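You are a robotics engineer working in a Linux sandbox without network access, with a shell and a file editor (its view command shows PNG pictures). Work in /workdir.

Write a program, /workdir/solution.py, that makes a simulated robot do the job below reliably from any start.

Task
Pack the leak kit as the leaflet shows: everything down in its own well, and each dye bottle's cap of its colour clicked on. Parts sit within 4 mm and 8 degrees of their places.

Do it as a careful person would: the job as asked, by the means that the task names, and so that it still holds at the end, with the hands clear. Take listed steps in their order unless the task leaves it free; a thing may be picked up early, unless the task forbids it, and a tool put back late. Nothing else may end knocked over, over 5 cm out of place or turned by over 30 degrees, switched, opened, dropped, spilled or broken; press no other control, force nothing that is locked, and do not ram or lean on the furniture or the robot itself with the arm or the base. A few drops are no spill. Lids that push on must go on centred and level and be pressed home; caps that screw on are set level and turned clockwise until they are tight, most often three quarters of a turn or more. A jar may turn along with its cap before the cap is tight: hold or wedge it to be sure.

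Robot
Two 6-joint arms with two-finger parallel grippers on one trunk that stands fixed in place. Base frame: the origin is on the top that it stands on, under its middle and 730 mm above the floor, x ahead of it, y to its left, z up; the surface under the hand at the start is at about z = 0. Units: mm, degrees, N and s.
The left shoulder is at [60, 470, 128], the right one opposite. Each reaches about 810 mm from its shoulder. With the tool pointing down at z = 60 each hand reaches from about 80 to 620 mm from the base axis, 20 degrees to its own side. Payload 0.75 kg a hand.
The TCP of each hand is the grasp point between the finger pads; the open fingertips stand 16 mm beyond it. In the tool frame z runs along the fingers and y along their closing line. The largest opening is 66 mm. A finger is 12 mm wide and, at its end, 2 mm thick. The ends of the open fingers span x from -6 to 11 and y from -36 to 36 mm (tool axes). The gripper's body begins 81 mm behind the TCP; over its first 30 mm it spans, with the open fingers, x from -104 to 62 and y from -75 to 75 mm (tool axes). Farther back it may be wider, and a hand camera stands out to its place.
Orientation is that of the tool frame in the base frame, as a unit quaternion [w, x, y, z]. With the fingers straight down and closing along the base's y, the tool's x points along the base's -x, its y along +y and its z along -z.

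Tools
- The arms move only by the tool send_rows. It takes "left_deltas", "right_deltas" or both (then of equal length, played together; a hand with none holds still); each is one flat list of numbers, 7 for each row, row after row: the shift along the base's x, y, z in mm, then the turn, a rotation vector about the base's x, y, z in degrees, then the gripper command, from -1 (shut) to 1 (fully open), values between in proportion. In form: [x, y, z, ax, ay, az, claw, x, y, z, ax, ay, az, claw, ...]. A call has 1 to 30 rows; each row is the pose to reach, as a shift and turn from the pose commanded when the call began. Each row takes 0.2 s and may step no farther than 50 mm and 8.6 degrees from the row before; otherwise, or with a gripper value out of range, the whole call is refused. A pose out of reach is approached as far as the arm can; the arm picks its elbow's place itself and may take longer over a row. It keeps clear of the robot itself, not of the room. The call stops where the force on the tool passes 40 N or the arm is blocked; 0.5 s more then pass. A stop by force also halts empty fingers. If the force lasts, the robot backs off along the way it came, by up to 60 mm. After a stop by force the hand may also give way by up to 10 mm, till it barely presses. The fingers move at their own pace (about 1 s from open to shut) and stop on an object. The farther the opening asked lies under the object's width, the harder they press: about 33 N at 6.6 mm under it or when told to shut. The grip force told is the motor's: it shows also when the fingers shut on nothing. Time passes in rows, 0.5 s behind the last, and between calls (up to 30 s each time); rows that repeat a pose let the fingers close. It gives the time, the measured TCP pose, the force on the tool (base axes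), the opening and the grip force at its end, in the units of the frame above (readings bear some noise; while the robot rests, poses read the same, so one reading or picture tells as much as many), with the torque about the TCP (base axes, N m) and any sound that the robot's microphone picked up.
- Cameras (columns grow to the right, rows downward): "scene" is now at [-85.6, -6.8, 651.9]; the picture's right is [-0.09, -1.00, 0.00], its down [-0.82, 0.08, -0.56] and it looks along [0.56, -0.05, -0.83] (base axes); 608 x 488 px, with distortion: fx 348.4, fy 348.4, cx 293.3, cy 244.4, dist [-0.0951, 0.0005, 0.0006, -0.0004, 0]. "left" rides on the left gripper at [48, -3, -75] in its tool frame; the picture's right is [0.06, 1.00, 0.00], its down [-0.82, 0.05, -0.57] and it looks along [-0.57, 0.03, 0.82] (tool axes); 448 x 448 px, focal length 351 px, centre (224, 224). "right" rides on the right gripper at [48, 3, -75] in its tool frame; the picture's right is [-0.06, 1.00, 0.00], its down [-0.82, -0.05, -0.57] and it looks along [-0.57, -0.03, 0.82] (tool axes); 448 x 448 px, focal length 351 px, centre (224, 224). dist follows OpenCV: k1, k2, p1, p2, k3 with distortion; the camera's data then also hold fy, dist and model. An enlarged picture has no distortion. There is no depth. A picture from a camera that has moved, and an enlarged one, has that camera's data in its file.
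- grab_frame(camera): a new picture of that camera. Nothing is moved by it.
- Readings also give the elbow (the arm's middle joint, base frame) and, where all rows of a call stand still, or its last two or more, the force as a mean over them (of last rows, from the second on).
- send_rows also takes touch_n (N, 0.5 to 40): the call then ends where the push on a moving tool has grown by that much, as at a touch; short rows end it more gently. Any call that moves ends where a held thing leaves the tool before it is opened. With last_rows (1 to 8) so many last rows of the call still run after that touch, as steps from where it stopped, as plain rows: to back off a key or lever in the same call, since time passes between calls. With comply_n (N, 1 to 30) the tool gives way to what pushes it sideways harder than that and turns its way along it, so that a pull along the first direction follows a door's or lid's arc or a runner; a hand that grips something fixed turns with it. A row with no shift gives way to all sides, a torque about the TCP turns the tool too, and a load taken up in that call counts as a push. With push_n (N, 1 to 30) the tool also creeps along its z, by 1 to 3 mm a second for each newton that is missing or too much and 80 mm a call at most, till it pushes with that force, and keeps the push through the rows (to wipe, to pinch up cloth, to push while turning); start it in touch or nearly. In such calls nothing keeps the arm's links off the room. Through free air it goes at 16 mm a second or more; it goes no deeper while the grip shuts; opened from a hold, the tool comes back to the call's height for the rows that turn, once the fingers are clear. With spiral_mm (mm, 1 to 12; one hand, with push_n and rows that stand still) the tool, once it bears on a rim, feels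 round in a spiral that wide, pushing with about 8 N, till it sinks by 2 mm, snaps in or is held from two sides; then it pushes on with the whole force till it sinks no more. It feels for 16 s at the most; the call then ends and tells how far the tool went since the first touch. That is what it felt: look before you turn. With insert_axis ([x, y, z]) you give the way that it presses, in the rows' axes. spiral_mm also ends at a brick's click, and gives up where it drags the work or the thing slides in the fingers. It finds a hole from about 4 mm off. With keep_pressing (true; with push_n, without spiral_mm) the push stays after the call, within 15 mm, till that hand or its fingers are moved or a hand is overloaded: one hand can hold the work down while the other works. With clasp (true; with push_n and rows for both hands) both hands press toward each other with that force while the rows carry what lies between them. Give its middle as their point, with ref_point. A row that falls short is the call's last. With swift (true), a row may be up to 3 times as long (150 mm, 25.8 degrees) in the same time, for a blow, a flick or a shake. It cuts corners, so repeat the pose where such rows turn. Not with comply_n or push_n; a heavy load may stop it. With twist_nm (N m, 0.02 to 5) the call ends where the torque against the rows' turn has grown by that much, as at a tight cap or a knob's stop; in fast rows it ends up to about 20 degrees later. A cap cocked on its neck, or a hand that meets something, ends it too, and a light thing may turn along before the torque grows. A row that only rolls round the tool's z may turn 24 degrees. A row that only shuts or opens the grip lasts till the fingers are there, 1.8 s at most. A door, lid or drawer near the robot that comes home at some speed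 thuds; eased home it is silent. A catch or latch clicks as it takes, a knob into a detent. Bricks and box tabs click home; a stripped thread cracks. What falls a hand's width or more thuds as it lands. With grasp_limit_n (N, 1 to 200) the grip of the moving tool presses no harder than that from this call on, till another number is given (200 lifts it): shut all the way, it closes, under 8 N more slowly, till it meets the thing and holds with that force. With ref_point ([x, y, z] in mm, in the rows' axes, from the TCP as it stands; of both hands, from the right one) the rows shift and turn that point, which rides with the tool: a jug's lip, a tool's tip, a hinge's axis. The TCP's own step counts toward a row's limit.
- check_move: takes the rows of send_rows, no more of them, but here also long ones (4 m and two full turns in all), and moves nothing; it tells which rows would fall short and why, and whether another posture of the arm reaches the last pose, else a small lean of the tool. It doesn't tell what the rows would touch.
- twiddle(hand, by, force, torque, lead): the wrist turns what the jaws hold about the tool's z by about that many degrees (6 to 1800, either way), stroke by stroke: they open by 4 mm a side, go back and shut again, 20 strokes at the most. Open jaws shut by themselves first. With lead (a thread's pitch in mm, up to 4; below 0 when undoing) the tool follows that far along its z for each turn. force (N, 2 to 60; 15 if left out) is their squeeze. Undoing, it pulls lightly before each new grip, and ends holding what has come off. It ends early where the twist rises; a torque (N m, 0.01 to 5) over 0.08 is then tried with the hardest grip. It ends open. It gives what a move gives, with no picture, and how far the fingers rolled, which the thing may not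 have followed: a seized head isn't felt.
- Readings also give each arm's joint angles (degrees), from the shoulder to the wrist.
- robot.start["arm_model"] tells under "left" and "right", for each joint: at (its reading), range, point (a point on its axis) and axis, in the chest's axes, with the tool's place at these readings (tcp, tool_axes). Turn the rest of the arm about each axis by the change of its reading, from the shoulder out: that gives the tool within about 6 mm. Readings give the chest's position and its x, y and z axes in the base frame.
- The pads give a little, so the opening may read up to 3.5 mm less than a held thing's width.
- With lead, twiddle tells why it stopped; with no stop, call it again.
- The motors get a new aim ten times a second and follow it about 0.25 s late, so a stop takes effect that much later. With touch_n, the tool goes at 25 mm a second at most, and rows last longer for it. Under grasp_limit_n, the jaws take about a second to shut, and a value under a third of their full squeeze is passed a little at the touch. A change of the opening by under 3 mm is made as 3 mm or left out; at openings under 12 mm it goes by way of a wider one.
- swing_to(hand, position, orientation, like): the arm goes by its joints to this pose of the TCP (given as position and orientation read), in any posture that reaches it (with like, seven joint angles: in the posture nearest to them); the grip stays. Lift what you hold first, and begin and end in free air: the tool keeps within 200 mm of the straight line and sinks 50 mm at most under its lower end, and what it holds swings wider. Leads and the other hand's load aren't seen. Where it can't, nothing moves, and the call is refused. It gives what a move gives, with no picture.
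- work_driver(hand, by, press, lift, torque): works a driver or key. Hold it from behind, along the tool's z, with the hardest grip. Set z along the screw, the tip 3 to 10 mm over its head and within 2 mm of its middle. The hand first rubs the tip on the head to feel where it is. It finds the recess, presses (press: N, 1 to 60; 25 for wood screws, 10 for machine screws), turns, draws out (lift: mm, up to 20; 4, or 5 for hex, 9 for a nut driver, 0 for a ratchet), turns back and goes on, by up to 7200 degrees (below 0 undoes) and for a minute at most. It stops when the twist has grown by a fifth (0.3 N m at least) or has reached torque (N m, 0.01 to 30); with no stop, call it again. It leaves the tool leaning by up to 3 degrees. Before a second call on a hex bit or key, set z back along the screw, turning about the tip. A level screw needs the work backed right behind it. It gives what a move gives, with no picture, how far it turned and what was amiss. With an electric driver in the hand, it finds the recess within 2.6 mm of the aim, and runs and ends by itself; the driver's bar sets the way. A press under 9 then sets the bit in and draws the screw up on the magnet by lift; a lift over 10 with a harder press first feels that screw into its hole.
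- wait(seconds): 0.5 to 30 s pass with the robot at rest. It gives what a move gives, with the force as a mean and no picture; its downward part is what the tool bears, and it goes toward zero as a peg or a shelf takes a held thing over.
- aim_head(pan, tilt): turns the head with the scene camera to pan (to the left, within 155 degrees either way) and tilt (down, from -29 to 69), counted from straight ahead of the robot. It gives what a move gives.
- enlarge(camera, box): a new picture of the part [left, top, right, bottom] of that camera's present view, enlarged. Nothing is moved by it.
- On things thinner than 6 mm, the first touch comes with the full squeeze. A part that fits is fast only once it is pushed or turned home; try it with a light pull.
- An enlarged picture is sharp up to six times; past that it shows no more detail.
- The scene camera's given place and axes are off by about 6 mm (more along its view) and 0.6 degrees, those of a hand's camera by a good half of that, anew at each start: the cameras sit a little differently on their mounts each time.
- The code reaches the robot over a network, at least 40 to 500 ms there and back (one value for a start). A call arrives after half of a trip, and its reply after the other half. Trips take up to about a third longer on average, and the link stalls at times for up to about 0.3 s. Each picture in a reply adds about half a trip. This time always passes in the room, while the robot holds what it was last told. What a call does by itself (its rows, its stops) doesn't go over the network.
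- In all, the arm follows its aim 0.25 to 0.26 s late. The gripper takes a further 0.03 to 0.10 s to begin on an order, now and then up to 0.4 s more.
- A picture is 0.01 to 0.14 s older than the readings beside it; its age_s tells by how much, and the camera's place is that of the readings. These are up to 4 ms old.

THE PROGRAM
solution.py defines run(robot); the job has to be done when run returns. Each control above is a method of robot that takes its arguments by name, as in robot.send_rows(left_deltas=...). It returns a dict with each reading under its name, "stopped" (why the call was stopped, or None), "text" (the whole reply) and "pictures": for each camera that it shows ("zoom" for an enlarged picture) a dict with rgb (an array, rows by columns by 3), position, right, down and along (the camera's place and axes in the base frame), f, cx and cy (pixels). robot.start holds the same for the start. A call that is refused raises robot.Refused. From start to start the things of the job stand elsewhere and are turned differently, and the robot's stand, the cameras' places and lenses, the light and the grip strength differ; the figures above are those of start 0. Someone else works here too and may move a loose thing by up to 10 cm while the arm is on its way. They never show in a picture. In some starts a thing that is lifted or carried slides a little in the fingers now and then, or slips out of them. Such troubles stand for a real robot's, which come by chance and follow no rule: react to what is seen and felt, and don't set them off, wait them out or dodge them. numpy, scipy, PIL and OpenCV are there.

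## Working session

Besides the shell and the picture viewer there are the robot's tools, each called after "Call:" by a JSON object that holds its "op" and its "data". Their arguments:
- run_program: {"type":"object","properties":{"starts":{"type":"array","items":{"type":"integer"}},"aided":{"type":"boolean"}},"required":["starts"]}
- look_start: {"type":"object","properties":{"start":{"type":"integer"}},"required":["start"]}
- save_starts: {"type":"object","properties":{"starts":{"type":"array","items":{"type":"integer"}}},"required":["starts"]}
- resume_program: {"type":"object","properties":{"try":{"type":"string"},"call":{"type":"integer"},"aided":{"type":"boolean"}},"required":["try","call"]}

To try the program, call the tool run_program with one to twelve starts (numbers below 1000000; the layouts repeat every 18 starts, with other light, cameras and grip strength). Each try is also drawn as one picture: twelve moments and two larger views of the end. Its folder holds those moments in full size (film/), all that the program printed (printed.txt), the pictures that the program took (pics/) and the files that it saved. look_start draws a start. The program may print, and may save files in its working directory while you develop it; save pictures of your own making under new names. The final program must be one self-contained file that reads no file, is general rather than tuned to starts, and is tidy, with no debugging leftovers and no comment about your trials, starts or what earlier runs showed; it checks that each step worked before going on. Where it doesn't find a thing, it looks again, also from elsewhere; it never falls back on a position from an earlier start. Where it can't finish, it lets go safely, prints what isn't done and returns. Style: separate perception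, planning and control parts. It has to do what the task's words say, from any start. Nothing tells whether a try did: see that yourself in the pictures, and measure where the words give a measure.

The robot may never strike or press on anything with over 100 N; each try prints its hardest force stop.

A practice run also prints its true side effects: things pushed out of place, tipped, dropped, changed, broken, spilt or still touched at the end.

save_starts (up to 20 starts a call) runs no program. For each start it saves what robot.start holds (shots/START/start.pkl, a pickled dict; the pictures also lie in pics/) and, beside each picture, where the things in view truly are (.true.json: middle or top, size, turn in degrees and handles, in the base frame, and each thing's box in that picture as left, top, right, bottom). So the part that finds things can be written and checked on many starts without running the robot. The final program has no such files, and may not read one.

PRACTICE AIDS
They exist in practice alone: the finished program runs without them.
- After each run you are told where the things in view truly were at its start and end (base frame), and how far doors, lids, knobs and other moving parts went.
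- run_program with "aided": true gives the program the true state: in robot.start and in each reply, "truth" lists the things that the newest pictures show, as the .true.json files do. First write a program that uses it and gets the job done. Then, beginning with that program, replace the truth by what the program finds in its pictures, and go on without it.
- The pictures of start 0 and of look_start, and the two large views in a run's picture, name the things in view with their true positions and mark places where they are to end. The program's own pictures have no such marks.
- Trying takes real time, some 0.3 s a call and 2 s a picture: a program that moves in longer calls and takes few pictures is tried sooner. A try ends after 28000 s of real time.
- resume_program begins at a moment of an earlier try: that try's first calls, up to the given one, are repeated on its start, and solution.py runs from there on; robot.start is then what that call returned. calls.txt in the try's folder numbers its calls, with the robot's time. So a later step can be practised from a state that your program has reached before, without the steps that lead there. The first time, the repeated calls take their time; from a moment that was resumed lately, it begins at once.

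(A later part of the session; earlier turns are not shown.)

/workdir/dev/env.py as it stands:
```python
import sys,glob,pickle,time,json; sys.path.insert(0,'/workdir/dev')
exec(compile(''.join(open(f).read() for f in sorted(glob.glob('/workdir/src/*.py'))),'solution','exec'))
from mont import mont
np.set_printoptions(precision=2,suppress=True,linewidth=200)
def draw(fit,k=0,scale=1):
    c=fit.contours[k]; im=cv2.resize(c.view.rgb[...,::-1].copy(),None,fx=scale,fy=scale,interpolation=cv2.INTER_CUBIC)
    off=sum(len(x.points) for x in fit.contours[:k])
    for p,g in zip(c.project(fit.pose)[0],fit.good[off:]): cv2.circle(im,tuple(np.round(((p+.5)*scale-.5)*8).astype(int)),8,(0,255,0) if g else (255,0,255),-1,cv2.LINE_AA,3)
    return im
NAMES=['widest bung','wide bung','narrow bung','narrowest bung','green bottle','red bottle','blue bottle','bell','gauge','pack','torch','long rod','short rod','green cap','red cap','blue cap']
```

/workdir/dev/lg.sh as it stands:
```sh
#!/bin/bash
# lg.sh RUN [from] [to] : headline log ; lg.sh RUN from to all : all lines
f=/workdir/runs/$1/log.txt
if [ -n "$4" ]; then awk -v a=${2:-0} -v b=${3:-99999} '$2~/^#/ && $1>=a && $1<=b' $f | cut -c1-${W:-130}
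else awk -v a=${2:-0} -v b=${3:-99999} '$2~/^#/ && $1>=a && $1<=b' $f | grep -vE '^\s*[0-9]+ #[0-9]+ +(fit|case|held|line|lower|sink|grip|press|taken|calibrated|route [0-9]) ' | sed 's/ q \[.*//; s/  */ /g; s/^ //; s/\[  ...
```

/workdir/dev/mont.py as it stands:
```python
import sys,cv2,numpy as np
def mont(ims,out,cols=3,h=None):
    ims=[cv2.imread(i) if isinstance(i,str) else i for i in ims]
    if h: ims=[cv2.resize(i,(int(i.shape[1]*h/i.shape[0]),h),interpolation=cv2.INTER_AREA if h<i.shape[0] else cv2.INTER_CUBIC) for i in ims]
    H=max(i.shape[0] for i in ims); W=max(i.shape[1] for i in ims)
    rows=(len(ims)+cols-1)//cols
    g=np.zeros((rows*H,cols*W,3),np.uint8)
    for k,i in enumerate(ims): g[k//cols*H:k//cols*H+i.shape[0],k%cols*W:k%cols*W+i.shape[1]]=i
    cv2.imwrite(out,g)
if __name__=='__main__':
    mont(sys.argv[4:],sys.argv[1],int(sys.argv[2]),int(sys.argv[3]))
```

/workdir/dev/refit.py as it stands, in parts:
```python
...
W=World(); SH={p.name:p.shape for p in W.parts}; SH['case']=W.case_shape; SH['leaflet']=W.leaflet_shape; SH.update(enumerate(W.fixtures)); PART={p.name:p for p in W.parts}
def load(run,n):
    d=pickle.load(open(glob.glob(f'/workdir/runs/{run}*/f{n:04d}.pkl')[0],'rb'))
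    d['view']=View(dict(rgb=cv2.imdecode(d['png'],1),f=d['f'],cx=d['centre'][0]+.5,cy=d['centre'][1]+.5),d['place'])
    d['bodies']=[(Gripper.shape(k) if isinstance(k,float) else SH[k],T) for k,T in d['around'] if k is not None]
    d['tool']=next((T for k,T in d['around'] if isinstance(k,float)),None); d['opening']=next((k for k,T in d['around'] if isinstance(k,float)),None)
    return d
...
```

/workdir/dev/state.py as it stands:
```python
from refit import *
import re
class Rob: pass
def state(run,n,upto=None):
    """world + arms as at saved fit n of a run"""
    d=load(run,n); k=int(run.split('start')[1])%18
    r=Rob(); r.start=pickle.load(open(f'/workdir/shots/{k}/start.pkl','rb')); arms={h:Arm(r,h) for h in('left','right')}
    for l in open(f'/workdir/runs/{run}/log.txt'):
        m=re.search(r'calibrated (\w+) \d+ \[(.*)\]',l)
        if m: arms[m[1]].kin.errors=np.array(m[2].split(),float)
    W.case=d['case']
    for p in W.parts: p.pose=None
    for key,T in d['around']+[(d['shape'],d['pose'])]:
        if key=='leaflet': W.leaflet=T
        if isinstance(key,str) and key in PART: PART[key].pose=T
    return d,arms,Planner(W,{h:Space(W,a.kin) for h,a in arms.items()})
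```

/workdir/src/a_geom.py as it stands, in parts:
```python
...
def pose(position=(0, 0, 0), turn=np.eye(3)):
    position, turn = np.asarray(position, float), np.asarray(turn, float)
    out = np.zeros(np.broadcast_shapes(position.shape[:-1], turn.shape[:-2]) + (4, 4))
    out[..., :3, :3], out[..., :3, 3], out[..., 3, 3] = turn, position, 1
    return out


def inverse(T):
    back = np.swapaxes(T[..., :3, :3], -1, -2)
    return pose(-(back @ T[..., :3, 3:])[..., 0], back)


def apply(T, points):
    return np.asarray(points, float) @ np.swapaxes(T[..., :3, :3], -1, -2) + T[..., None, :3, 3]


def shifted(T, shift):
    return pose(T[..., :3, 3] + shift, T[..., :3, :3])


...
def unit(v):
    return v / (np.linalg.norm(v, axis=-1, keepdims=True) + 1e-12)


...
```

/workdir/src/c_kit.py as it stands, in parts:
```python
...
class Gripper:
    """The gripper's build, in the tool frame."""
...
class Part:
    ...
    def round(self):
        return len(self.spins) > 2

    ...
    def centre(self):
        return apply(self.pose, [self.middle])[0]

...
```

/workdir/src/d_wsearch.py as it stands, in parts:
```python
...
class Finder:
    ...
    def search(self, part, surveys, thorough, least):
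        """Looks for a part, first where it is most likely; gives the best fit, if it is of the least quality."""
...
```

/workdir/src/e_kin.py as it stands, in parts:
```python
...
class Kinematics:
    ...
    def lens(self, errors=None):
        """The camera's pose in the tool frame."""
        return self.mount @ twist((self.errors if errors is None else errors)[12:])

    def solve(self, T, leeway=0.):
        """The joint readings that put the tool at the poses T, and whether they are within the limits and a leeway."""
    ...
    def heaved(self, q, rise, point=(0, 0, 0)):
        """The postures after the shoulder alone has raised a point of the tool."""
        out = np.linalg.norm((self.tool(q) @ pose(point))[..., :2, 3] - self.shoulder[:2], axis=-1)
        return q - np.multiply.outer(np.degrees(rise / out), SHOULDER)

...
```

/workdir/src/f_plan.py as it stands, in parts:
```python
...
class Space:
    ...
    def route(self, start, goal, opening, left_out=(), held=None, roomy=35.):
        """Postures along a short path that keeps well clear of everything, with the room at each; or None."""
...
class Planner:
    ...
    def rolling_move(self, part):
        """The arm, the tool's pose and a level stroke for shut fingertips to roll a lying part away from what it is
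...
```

View /workdir/tmp/m.png

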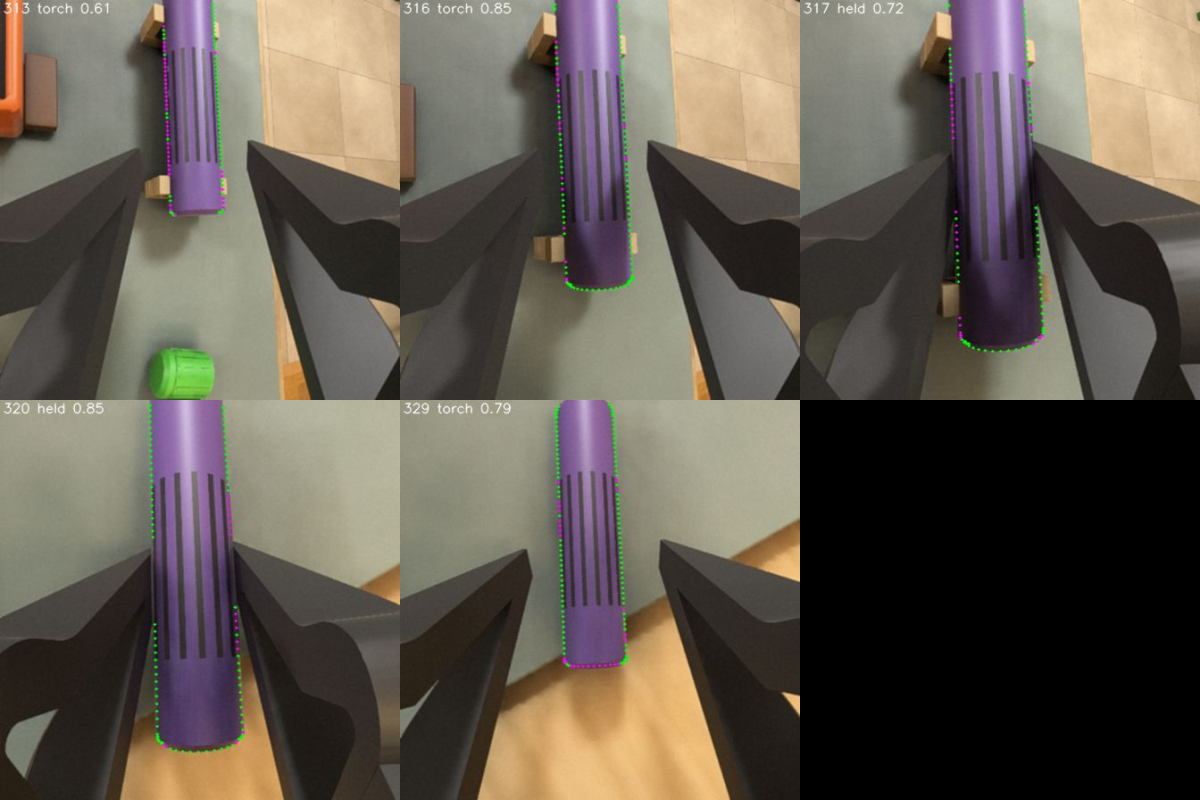

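```bash
cd /workdir && cat > dev/v.py <<'E'
from state import *
d,arms,P=state('032_start53',317)
M=pickle.load(open('/workdir/runs/032_start53/moves.pkl','rb')); kin=arms['right'].kin
for m in M:
    if 816<=m['call']<=823: print(m['call'],m['n'],'q0',m['q0'].round(1),'q',m['q'].round(1),'a',m['a'].round(1),'tip',apply(kin.tool(m['q0']),[Gripper.TIP])[0].round(1),apply(kin.tool(m['q']),[Gripper.TIP])[0].round(1))
p=PART['torch']; S=P.spaces['right']
tool=d['place']@inverse(kin.lens()); hold=inverse(tool)@d['pose']; print('torch',d['pose'][:3,3],d['pose'][:3,2],'home',(W.case@p.homes[0])[:3,3])
q0=kin.solve(tool)[0]; q1=np.array([31.9,61.1,30.9,39.5,69.8,117.6]); T=kin.tool(q1)
goal=kin.heaved(kin.solve(shifted(T,(p.depth-11.2)*Z))[0],9)
r=S.route(q0,goal,22.8,[p.shape],(p,hold))
for q,room in zip(*r): print(q.round(1),(kin.tool(q)@hold)[:3,3].round(0),'%.1f'%room)
E
cd dev; timeout 100 python3 v.py; cd ..; W=150 dev/lg.sh 032_start53 136 194 all | sed 's/  */ /g' | grep -vE " (case|line|both) "
```

```text
816 3 q0 [25.4 61.3 38.3 43.7 44.4 85.5] q [25.3 61.6 38.3 43.8 44.4 85.4] a [25.2 61.2 37.7 43.7 44.6 85.6] tip [669.2 -56.   33.8] [668.7 -56.1  30.2]
817 2 q0 [25.3 61.6 38.3 43.8 44.4 85.4] q [25.3 61.9 38.2 43.9 44.5 85.3] a [25.2 61.5 37.7 43.7 44.6 85.6] tip [668.7 -56.1  30.2] [668.2 -56.5  26.5]
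818 2 q0 [25.3 61.9 38.2 43.9 44.5 85.3] q [25.3 62.2 37.8 43.7 44.9 86.3] a [25.2 61.5 37.7 43.7 44.6 85.6] tip [668.2 -56.5  26.5] [668.1 -56.9  25.1]
819 4 q0 [25.3 62.2 37.8 43.7 44.9 86.3] q [25.3 61.8 38.6 43.8 44.2 85.8] a [25.2 57.5 37.7 43.7 44.6 85.6] tip [668.1 -56.9  25.1] [668.2 -57.1  25.3]
822 3 q0 [26.2 61.6 36.1 42.6 52.  94.9] q [25.2 60.6 35.4 41.9 51.2 95.5] a [26.2 57.3 36.1 42.6 52.  94.9] tip [644.2 -46.   32.5] [657.6 -55.3  50.2]
torch [666.09 -57.71  30.77] [-0.02  1.    0.03] home [666.6  -57.72  30.95]
[25.3 60.5 39.4 44.  43.7 85.5] [668. -57.  43.] 4.2
[25.3 59.5 39.4 44.  43.7 85.5] [669. -56.  56.] 7.2
[25.3 58.5 39.4 44.  43.7 85.5] [670. -56.  69.] 18.6
[25.3 58.4 38.  42.9 45.2 87.1] [669. -55.  75.] 24.4
[25.3 58.4 36.6 41.8 46.7 88.7] [669. -55.  81.] 28.9
[25.3 58.4 35.3 40.7 48.3 90.2] [668. -56.  88.] 29.7
[25.3 58.4 33.9 39.7 49.8 91.8] [667. -56.  94.] 35.0
[25.3 58.3 32.6 38.6 51.3 93.4] [667. -57. 100.] 35.0
[25.3 58.3 31.2 37.5 52.8 94.9] [666. -58. 106.] 35.0
[26.1 58.2 31.1 37.8 54.9 97.8] [654. -49. 104.] 35.0
[ 27.   58.1  31.1  38.   57.1 100.6] [641. -41. 103.] 35.0
[ 27.8  57.9  31.   38.2  59.2 103.5] [628. -33. 102.] 35.0
[ 28.6  57.8  30.9  38.5  61.4 106.3] [615. -25. 101.] 35.0
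[ 29.4  57.7  30.9  38.7  63.6 109.2] [602. -18. 100.] 35.0
[ 30.3  57.6  30.8  39.   65.7 112.1] [589. -12.  99.] 35.0
[ 31.1  57.4  30.7  39.2  67.9 114.9] [575.  -6.  98.] 35.0
[ 31.9  57.3  30.7  39.4  70.  117.8] [562.  -0.  98.] 35.0
[ 31.9  58.3  30.7  39.4  70.  117.8] [561.  -1.  86.] 26.1
[ 31.9  59.3  30.7  39.4  70.  117.8] [560.  -1.  75.] 18.8
[ 31.9  60.3  30.7  39.4  70.  117.8] [559.  -2.  63.] 7.6
 136 #82 held d37 q0.95/154 [ 0. 0. 0. -0.2 -0.1 0.3] w 11.20 sq
 138 #83 lower [ 0.5 0.4 1.7 1.2 0.4 -0.6] 1
 140 #84 sink [ 0.6 -0.7 3.2 1. 0.8 -0.3]
 140 #84 stray [-1.1 1.3 -1. -0.8 0.3] h10.5 F [-1 2 3]
 141 #85 stray [-1.1 -3.3 -1. 1.7 0.6] h1.9 F [ 6 -6 9]
 142 #86 stray [-0.3 -3.5 -0.7 2. 1.2] h2.1 F [ 2 -4 12]
 144 #87 stray [ 1.4 -4.1 -1.1 1.8 1.6] h0.7 F [ 1 -3 18]
 145 #88 stray [ 1.8 -3.1 -0.6 0.5 0.8] h0.2 F [-5 3 18]
 146 #89 stray [ 3.1 -2. -0.4 -0.2 0.5] h-1.4 F [-7 4 19]
 148 #90 stray [ 2.1 -1.3 -0.1 -0.2 0.2] h-1.5 F [-6 6 23]
 149 #92 held d38 q0.59/141 [ 0. -0.2 0.4 -0.1 -0.5 0.3] w 13.90 sq
 149 #92 held d39 q0.71/151 [-1. 0.1 2.1 -2.7 -3.1 6. ] w 13.90 sq
 151 #94 grip 35.00 -> 34.70 0.00
 154 #97 fit widest bung d41 q0.89/246 [-1.4 0.2 0.2 -0.3 0.1 -8.5]
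 160 #99 LEFT widest bung [-1.4 0.3 0.4 -0.1 0.2 -8.9] TRUE [-9.6 -2.1 -0.3] tilt 0 yaw 81.0
 160 #102 TAKE widest bung right [431.6 -34.9 49.3] tilt 0 w 17.00 q [ 48.2 48.5 43.6 3.6 89.5 150.1]
 167 #105 fit widest bung d45 q0.83/287 [ 0.1 -0.1 -0. 0.7 -0.3 0.3]
 169 #107 fit widest bung d47 q0.83/246 [-0. -0.1 -0.1 0.2 -0.2 0.1]
 175 #111 lower [ 0.7 -0.5 0.3 -0. -0.3 0.3] 2
 177 #112 grip 0.00 -> 11.90 14.90
 177 #112 taken True TRUE [-9.7 -2. -0.2] tilt 0 yaw 82.0
 177 #112 PRESS ON widest bung
 177 #113 held d49 q0.69/214 [-0.7 -0.1 1.9 0.1 -2. -0.3] w 11.90 sq
 179 #114 sink [-0.3 -0.7 -1.6 -1.3 -0.4 -4.8]
 179 #114 stray [ 0.5 -0. 1.3 0.4 4.8] h-1.7 F [-7 -7 -1]
 180 #115 stray [ 0.7 -0.7 -0.3 -0.3 -3.1] h-1.9 F [ 1 1 14]
 181 #116 stray [ 0.6 -0.9 -0.4 -0.1 -1.6] h-2.1 F [-1 1 13]
 182 #117 stray [ 0.6 -0.8 -0.5 -0.1 -0.7] h-2.1 F [-4 -2 6]
 185 #120 grip 35.00 -> 35.40 0.10
 188 #123 fit widest bung d51 q0.84/265 [-1. 0.2 0.4 0.7 -0.1 -7.9]
 193 #125 LEFT widest bung [-1. 0.3 0.5 0.4 0.1 -8.3] TRUE [-9.1 -2.1 -0.4] tilt 0 yaw 82.0
 193 #128 TAKE widest bung right [432.1 -34.9 49.4] tilt 0 w 17.00 q [ 48. 48. 44.6 3.9 88.6 149.3]
```

```bash
cd /workdir && W=170 dev/lg.sh 032_start48 694 730 all | sed 's/  */ /g' | grep -vE " (case|line|both) "; echo; W=130 dev/lg.sh 032_start51 590 900 | grep -vE "stray|both" | head -50; cat > dev/v.py <<'E'
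from state import *
import re
for run,c in (('032_start48',473),('032_start51',450)):
    n=int([re.search(r'held d(\d+)',l)[1] for l in open(f'/workdir/runs/{run}/log.txt') if 'held d' in l and int(l.split()[1][1:])<c][-1])
    d,arms,P=state(run,n); M=pickle.load(open(f'/workdir/runs/{run}/moves.pkl','rb')); kin=arms['left'].kin
    print(run,'case',W.case[:3,3].round())
    for m in M:
        if c-2<=m['call']<=c+1: print(m['call'],m['n'],'tip',apply(kin.tool(m['q0']),[Gripper.TIP])[0].round(),apply(kin.tool(m['q']),[Gripper.TIP])[0].round())
E
cd dev; timeout 100 python3 v.py
```

```text
 695 #458 PACKED long rod [ 0.7 -0.2 -0.6 0.5 0. 0.1] TRUE [-1.7 3.9 0.4] tilt 22 yaw 90.0
 695 #461 TAKE short rod left [609.8 197.4 26. ] tilt 19 w 14.10 q [ 22.9 45. 59.3 9.2 58.1 108.9]
 703 #464 fit short rod d172 q0.92/119 [-2.2 -0.3 -0.7 0.4 0.1 2.1]
 705 #466 fit short rod d173 q0.94/119 [-0.1 -0.2 0.6 0.7 0. 0.2]
 710 #469 lower [ 1. -0.3 -0.2 0.1 -0.1 0.1] 2
 711 #470 grip 0.00 -> 12.50 33.00
 711 #470 taken True TRUE [-1.6 3. 0.1] tilt 4 yaw 90.0
 713 #472 held d174 q0.95/131 [-0. -0. -0.2 0. -1.3 -0.1] w 12.50 
 713 #472 SET short rod final cost 8.68 tilt 11 lift 8.8 q [ 34.8 48.2 47.3 11.1 78.8 125.9]
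 716 #473 STOPPED stopped in row 6 (left hand): the held thing left the tool; the commanded pose is now the measured one
 716 #473 SOUND heard: thud
 716 #473 SETBACK stopped in row 6 (left hand): the held thing left the tool; the commanded pose is now the measured one
 724 #482 FOUND [] missing ['short rod'] 2.36
 724 #482 SCOUT short rod

593 #449 SET long rod final cost 10.65 tilt 30 lift 10.0
596 #450 STOPPED stopped in row 8 (left hand): the held thing left the tool; the commanded pose is now the measured one
596 #450 SETBACK stopped in row 8 (left hand): the held thing left the tool; the commanded pose is now the measured one
603 #459 FOUND [] missing ['long rod'] 2.78
603 #459 SCOUT long rod
614 #462 FOUND [('long rod', [562.0, -29.0, 19.0])] missing [] 0.70
614 #462 plan long rod False 0.07
614 #462 MAKESHIFT long rod ('right', array([21.4, 0. , 7.1]), array([-2.9])) 2.18
624 #464 TAKE long rod right [561.7 -29.3 19.2] tilt 45 w 14.10
630 #467 NEAR long rod None
630 #467 SETBACK it is not where it was
636 #474 FOUND [] missing ['long rod'] 2.42
636 #474 SCOUT long rod
646 #477 FOUND [('long rod', [558.0, 63.0, 19.0])] missing [] 1.27
646 #477 plan long rod False 0.07
646 #477 MAKESHIFT long rod ('left', array([1.4, 0. , -6.2]), array([-2.9])) 1.45
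646 #477 TAKE long rod left [557.9 63.4 19. ] tilt 20 w 14.10
653 #480 plan long rod False 0.07
653 #480 MAKESHIFT long rod None 1.54
653 #480 OVERLOOK long rod
658 #482 LEFT long rod [66.4 -30.9 -22.3 0.7 0. 0.5] TRUE [-5.9 4.3 0.1] tilt 101 yaw 90.0
658 #485 plan long rod False 0.06
658 #485 MAKESHIFT long rod None 1.29
658 #485 OVERLOOK long rod
668 #487 LEFT long rod [66.4 -31. -22.5 0.6 0. 0.4] TRUE [-5.9 4.4 0.3] tilt 101 yaw 90.0
668 #490 plan long rod False 0.07
668 #490 MAKESHIFT long rod None 1.66
668 #490 OVERLOOK long rod
678 #492 LEFT long rod [66.4 -31.1 -22.6 0.4 0. 0.4] TRUE [-6. 4.5 0.4] tilt 101 yaw 90.0
678 #495 plan long rod False 0.07
678 #495 MAKESHIFT long rod None 1.74
678 #495 OVERLOOK long rod
690 #497 LEFT long rod [66.4 -31.1 -22.7 0.4 0. 0.4] TRUE [-5.9 4.5 0.4] tilt 101 yaw 90.0
690 #500 plan long rod False 0.07
690 #500 MAKESHIFT long rod None 1.63
690 #500 OVERLOOK long rod
702 #502 LEFT long rod [66.4 -31.1 -22.7 0.4 0. 0.4] TRUE [-5.9 4.5 0.4] tilt 101 yaw 90.0
702 #505 plan long rod False 0.06
702 #505 MAKESHIFT long rod None 1.63
702 #505 OVERLOOK long rod
713 #507 LEFT long rod [66.4 -31.1 -22.6 0.5 0. 0.4] TRUE [-5.9 4.5 0.3] tilt 101 yaw 90.0
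713 #510 plan long rod False 0.07
713 #510 MAKESHIFT long rod None 1.57
713 #510 OVERLOOK long rod
724 #512 LEFT long rod [66.4 -31. -22.6 0.5 0. 0.4] TRUE [-5.9 4.5 0.3] tilt 101 yaw 90.0
724 #515 plan long rod False 0.08
724 #515 MAKESHIFT long rod None 1.73
724 #515 OVERLOOK long rod
735 #517 LEFT long rod [66.4 -31.1 -22.6 0.5 0. 0.4] TRUE [-5.9 4.5 0.3] tilt 101 yaw 90.0
735 #520 plan long rod False 0.07
032_start48 case [437.  26.  42.]
471 4 tip [609. 196.  21.] [612. 195.  36.]
474 3 tip [576. 147. 100.] [578. 147. 125.]
032_start51 case [440.  27.  42.]
448 4 tip [612.  41.  22.] [615.  40.  44.]
451 3 tip [502.  90.  90.] [504.  90. 109.]
```

```bash
cd /workdir && grep -nE "fit long rod" runs/032_start51/log.txt | sed -n '6,9p' | cut -c1-80; W=130 dev/lg.sh 032_start58 0 2000 | grep -B4 -A3 SETBACK | grep -vE "stray|both"; grep -E "PACKED wide bung" runs/032_start68/log.txt | sed 's/  */ /g'; grep -hE "STOPPED" -B3 -A6 runs/032_start63/log.txt | grep -E "SET|FOUND|TAKE" | cut -c1-110; cat dev/t_survey.py
```

```text
331: 653 #480    fit long rod d167 q0.82/146 [-2.1  2.1  1.   0.5 -0.1  8. ]
337: 658 #482    fit long rod d169 q0.77/158 [ 1.2  0.2 -1.1  0.2 -0.   0.4]
343: 668 #487    fit long rod d171 q0.87/158 [-0.  -0.1 -0.2 -0.1 -0.  -0.1]
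349: 678 #492    fit long rod d173 q0.89/158 [ 0.  -0.1 -0.1 -0.2 -0.  -0. ]
359 #221 PACKED narrow bung [0.9 0.7 0.9 -0.6 -0.8 1.3] TRUE [9. -9.7 -0.8] tilt 1 yaw -89.0
359 #224 TAKE narrowest bung right [573. -463.8 36.9] tilt 40 w 17.00
376 #234 SETBACK the fingers did not close on it
376 #237 TAKE narrowest bung right [573.3 -463. 36.9] tilt 30 w 17.00
387 #241 NEAR narrowest bung d92 q0.65/214
387 #241 TAKE narrowest bung right [585.3 -449.8 25.8] tilt 45 w 17.00
406 #252 SETBACK the fingers did not close on it
406 #255 TAKE narrowest bung right [585.4 -449.5 26.9] tilt 7 w 17.00
418 #259 NEAR narrowest bung d98 q0.71/163
418 #259 TAKE narrowest bung right [611.9 -441.7 27.4] tilt 15 w 27.00
 245 #160 PACKED wide bung [ 0.9 0.6 2.4 0.5 -0.2 0.3] TRUE [ 0.5 -5.5 -0.3] tilt 0 yaw 90.0
1412 #887 SET green cap [ 432.4 -294.3   21.7] cost 15.16 tilt 5 lift -0.0 q [ 23.2  22.1  97.2   1.8  62.8 10
1417 #888 SETBACK stopped in row 12 (right hand): the held thing left the tool; the commanded pose is now the 
1428 #898 FOUND [('green cap', [633.0, -115.0, 22.0])] missing [] 0.98
from env import *
import json
def pic(f):
    d=json.load(open(f[:-4]+'.json')); d['rgb']=cv2.imread(f)[...,::-1].copy(); return d
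class Replay:
    def __init__(s,run): s.z=sorted(glob.glob(f'/workdir/runs/{run}/pics/0*_zoom.png')); s.w=sorted(glob.glob(f'/workdir/runs/{run}/pics/0*_scene.png'))[1]
    def aim_head(s,**k): pass
    def grab_frame(s,**k): return dict(pictures=dict(scene=pic(s.w)))
    def enlarge(s,**k): return dict(pictures=dict(zoom=pic(s.z.pop(0))))
def setup(run):
    W=World(); F=Finder(W,Overview(Replay(run),lambda:[])); F.find_workplace(); return W,F,F.panorama()
def check(run,W):
    st=int(run.split('start')[1])%18; T=json.load(open(glob.glob(f'/workdir/shots/{st}/pics/*scene.true.json')[0])); T=T if isinstance(T,list) else T['things']
    rod=[t for t in T if 'long' in t['name']]; out=[]
    back=pose([rod[0]['centre'][0]-172,rod[0]['centre'][1]-15,42])@inverse(W.case) if rod else np.eye(4)
    for p in W.parts:
        if p.pose is None: out.append(p.name+' NONE'); continue
        c=apply(back@p.pose,[p.shape.middle])[0]; e=min([np.linalg.norm(c-t['centre']) for t in T if t['name'].split()[-1]==p.name.split()[-1]],default=0)
        if e>6: out.append('%s %.0f'%(p.name,e))
    return ' | '.join(out)
if __name__=='__main__':
    for run in sys.argv[1:]:
        t=time.time(); W,F,views=setup(run); F.inventory(views,False); print(run,check(run,W),'%.0fs'%(time.time()-t),flush=True)
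```

```bash
cd /workdir && W=150 dev/lg.sh 032_start58 359 408 all | sed 's/  */ /g' | grep -vE " (case|both) "; cat > dev/v.py <<'E'
from state import *
d,arms,P=state('032_start51',171); p=PART['long rod']; print(p.centre(),p.pose[:3,2],apply(inverse(W.case),[p.centre()]))
axis=p.pose[:3,2]
for way in np.outer((1,-1),unit(np.cross(Z,axis))): print(way,W.room(p,shifted(p.pose,6*way)))
import functools
old=P.rate
def rate(*a,**k):
    c=old(*a,**k); print(a[0],c.shape,np.isfinite(c).sum(),c.min().round(1),k); return c
P.rate=rate
print(P.rolling_move(p))
E
cd dev; timeout 100 python3 v.py
```

```text
 359 #221 PACKED narrow bung [ 0.9 0.7 0.9 -0.6 -0.8 1.3] TRUE [ 9. -9.7 -0.8] tilt 1 yaw -89.0
 359 #224 TAKE narrowest bung right [ 573. -463.8 36.9] tilt 40 w 17.00 q [-12.7 29. 91.5 44.4 52.9 -97.1]
 366 #227 fit narrowest bung d88 q0.83/238 [ 0.4 1.1 -0.2 0.4 0.1 0.5]
 369 #229 fit narrowest bung d89 q0.85/228 [-0.1 -0.3 0.2 -0. -0.1 -0.4]
 372 #231 line [-0.2 -0.7 0.2 -0. -0.2] -> [-0.3 0.2 0.6 0.2 -0.6] h7 1
 373 #232 lower [ 0.2 -0.3 -0.4 -0.8 -0.2 0.7] 1
 375 #233 grip 0.00 -> 0.00 24.20
 376 #234 grip 28.00 -> 27.90 0.10
 376 #234 SETBACK the fingers did not close on it
 376 #237 TAKE narrowest bung right [ 573.3 -463. 36.9] tilt 30 w 17.00 q [-9.8 29.3 87.2 30.5 54.7 95.6]
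 387 #241 fit narrowest bung d90 q0.11/192 [ 2.2 0. 0. 0.1 -0. 31.3]
 387 #241 fit narrowest bung d91 q0.09/173 [ 1.7 -1.7 -0.1 1.9 -5. 1.8]
 387 #241 NEAR narrowest bung d92 q0.65/214
 387 #241 fit narrowest bung d93 q0.65/217 [ 0. 0. -0.1 -2.6 -3.1 -0.3]
 387 #241 taken False TRUE [22.7 5.8 1.2] tilt 86 yaw 51.0
 387 #241 TAKE narrowest bung right [ 585.3 -449.8 25.8] tilt 45 w 17.00 q [ -12. 29.2 99.3 58.1 42.1 -111.7]
 396 #245 fit narrowest bung d94 q0.73/187 [ 0.5 1.1 0.5 -0.5 0.2 -0.3]
 399 #247 fit narrowest bung d95 q0.75/184 [-0.5 -0.8 0.6 -0.2 -0.1 -0.1]
 401 #248 line [-0.1 0.4 0.1 0.1 0.2] -> [-0.1 0.4 0.1 0.1 0.2] h10 0
 404 #250 lower [ 0.7 -0.5 -0.3 -0.2 -0.1 -0.2] 2
 405 #251 grip 0.00 -> 0.00 24.00
 406 #252 grip 28.00 -> 27.90 0.00
 406 #252 SETBACK the fingers did not close on it
 406 #255 TAKE narrowest bung right [ 585.4 -449.5 26.9] tilt 7 w 17.00 q [ 1.7 34.8 76.5 -4.8 61.8 129.5]
[556.93  65.59  18.75] [-0.01  1.    0.01] [[116.88  38.93 -23.25]]
[-1.   -0.01  0.  ] 1.7178873229902223
[ 1.    0.01 -0.  ] 13.71760455110983
left (60000,) 12108 0.8 {'least': -15}
left (60000,) 10288 0.3 {'least': -15}
left (1600,) 1545 0.9 {'least': -15}
left (1600,) 1287 0.3 {'least': -15}
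left (1600,) 1599 1.1 {'least': -15}
left (1600,) 1525 0.5 {'least': -15}
left (1600,) 1595 1.6 {'least': -15}
left (1600,) 1549 0.6 {'least': -15}
left (1600,) 0 inf {'least': -2}
left (1600,) 1599 0.7 {'least': -2}
right (60000,) 1321 12.0 {'least': -15}
right (60000,) 785 4.0 {'least': -15}
right (1600,) 1395 10.2 {'least': -15}
right (1600,) 982 3.3 {'least': -15}
right (1600,) 1579 11.3 {'least': -15}
right (1600,) 1190 3.3 {'least': -15}
right (1600,) 1594 12.9 {'least': -15}
right (1600,) 1290 3.1 {'least': -15}
right (1600,) 0 inf {'least': -2}
right (1600,) 1423 3.4 {'least': -2}
None
```

```bash
cd /workdir && R=runs/032_start58; python3 dev/mont.py tmp/m.png 4 320 $R/d0088.jpg $R/d0089.jpg $R/d0093.jpg $R/d0095.jpg; grep -E "narrowest" $R/log.txt | sed -n '1,3p;16,24p' | sed 's/  */ /g' | cut -c1-130; grep -E "taken|calibrated" $R/log.txt | sed 's/  */ /g' | cut -c1-170 | head -12
```

```text
 12 #15 fit narrowest bung d4 q0.87/232 [-0.1 0.1 -0. 0.1 -0. -3.5]
 359 #224 TAKE narrowest bung right [ 573. -463.8 36.9] tilt 40 w 17.00 q [-12.7 29. 91.5 44.4 52.9 -97.1]
 366 #227 fit narrowest bung d88 q0.83/238 [ 0.4 1.1 -0.2 0.4 0.1 0.5]
 418 #259 NEAR narrowest bung d98 q0.71/163
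 418 #259 fit narrowest bung d99 q0.70/163 [-0. 0. 0.1 -0.1 0.1 0. ]
 418 #259 TAKE narrowest bung right [ 611.9 -441.7 27.4] tilt 15 w 27.00 q [ 6.5 38.3 70.6 -15. 60.4 -46.4]
 428 #263 fit narrowest bung d100 q0.64/241 [ 0. -0.2 -0.3 31.8 45.9 0.1]
 428 #263 fit narrowest bung d101 q0.64/241 [ 0. -0.2 -0.3 31.1 44.6 0.3]
 428 #263 plan narrowest bung False 0.84
 428 #263 MAKESHIFT narrowest bung ('right', array([-0.8, 0. , 0.7]), array([7.2])) 2.01
 428 #263 TAKE narrowest bung right [ 611.9 -441.9 27.2] tilt 5 w 27.00 q [ 2.9 42.4 62. -7.1 72.1 126.5]
 439 #267 fit narrowest bung d102 q0.85/204 [-0.1 0.3 -0.1 -0.4 -0.1 -0.3]
 71 #43 calibrated left 7 [ -0.4 0.2 0. 1.4 -2.3 1.9 -18.1 11.5 3.4 -0.1 -0.2 0. -0.7 -1.1 4.2 0.3 -0. -0.1]
 119 #61 calibrated right 7 [-0.9 -0.1 0. 3.4 -0. 2. -8.8 7.3 1.1 0.1 -0. -0.1 -0.7 1.4 -1. 0.4 -0.4 -0.2]
 142 #74 taken True TRUE [ 9.6 -10.6 -1.9] tilt 0 yaw -87.0
 181 #97 taken True TRUE [ 5.6 -12.2 -0.4] tilt 0 yaw -57.0
 231 #132 taken True TRUE [10.1 -9.6 -0.1] tilt 0 yaw -83.0
 266 #158 taken True TRUE [ 10.4 -10. 0.1] tilt 0 yaw 95.0
 316 #191 taken True TRUE [ 10.5 -11.1 -0.8] tilt 1 yaw -95.0
 387 #241 taken False TRUE [22.7 5.8 1.2] tilt 86 yaw 51.0
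 418 #259 taken False TRUE [10.1 -9.3 -2.4] tilt 92 yaw 146.0
 428 #263 taken False TRUE [10.1 -9.1 -2.2] tilt 92 yaw 146.0
 448 #273 taken True TRUE [ 8. -9.2 -2.6] tilt 92 yaw 144.0
 486 #298 taken True TRUE [ 8.3 -9.2 -2.5] tilt 104 yaw -130.0
```

View /workdir/tmp/m.png

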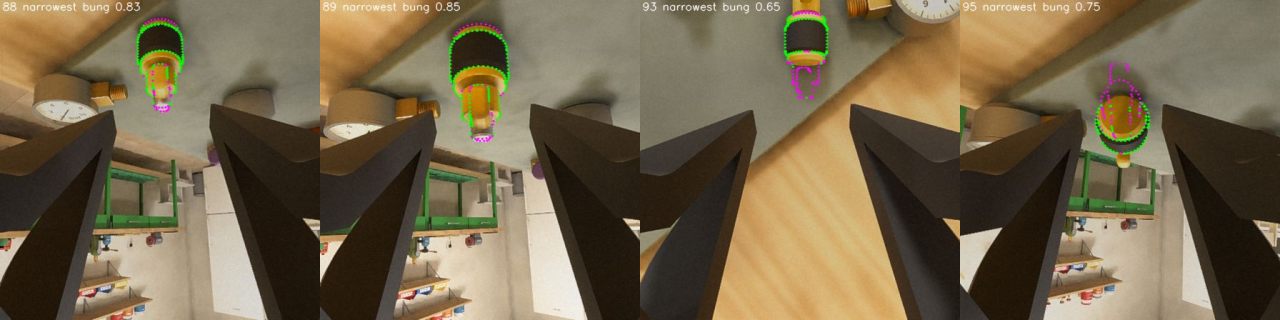

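```bash
cd /workdir; wc -l src/*.py; ls dev; ls runs | tail -15
```

```text
   104 src/a_geom.py
   276 src/b_solids.py
   353 src/c_kit.py
   225 src/d_vision.py
   377 src/d_wsearch.py
   121 src/e_kin.py
   317 src/f_plan.py
   218 src/g_arm.py
   401 src/h_hand.py
   170 src/i_job.py
  2562 total
armfit.py
ba.py
base.py
caseba.py
caseba2.py
casefit.py
clear0.py
e1.py
ed.py
env.py
fake.py
fr.py
fr2.py
hooks.py
lagfit.py
lg.sh
mont.py
p1.py
p2.py
p3.py
p4.py
plot.py
refit.py
restore.py
scenedata.py
shapefit.py
shapes.py
show.py
state.py
t_cal.py
t_plan.py
t_scene.py
t_survey.py
t_tones.py
truth.py
v.py
x1.py
x2.py
x3.py
031_start45
031_start49
031_start50
032_start44
032_start46
032_start47
032_start48
032_start51
032_start52
032_start53
032_start57
032_start58
032_start63
032_start68
032_start72
```

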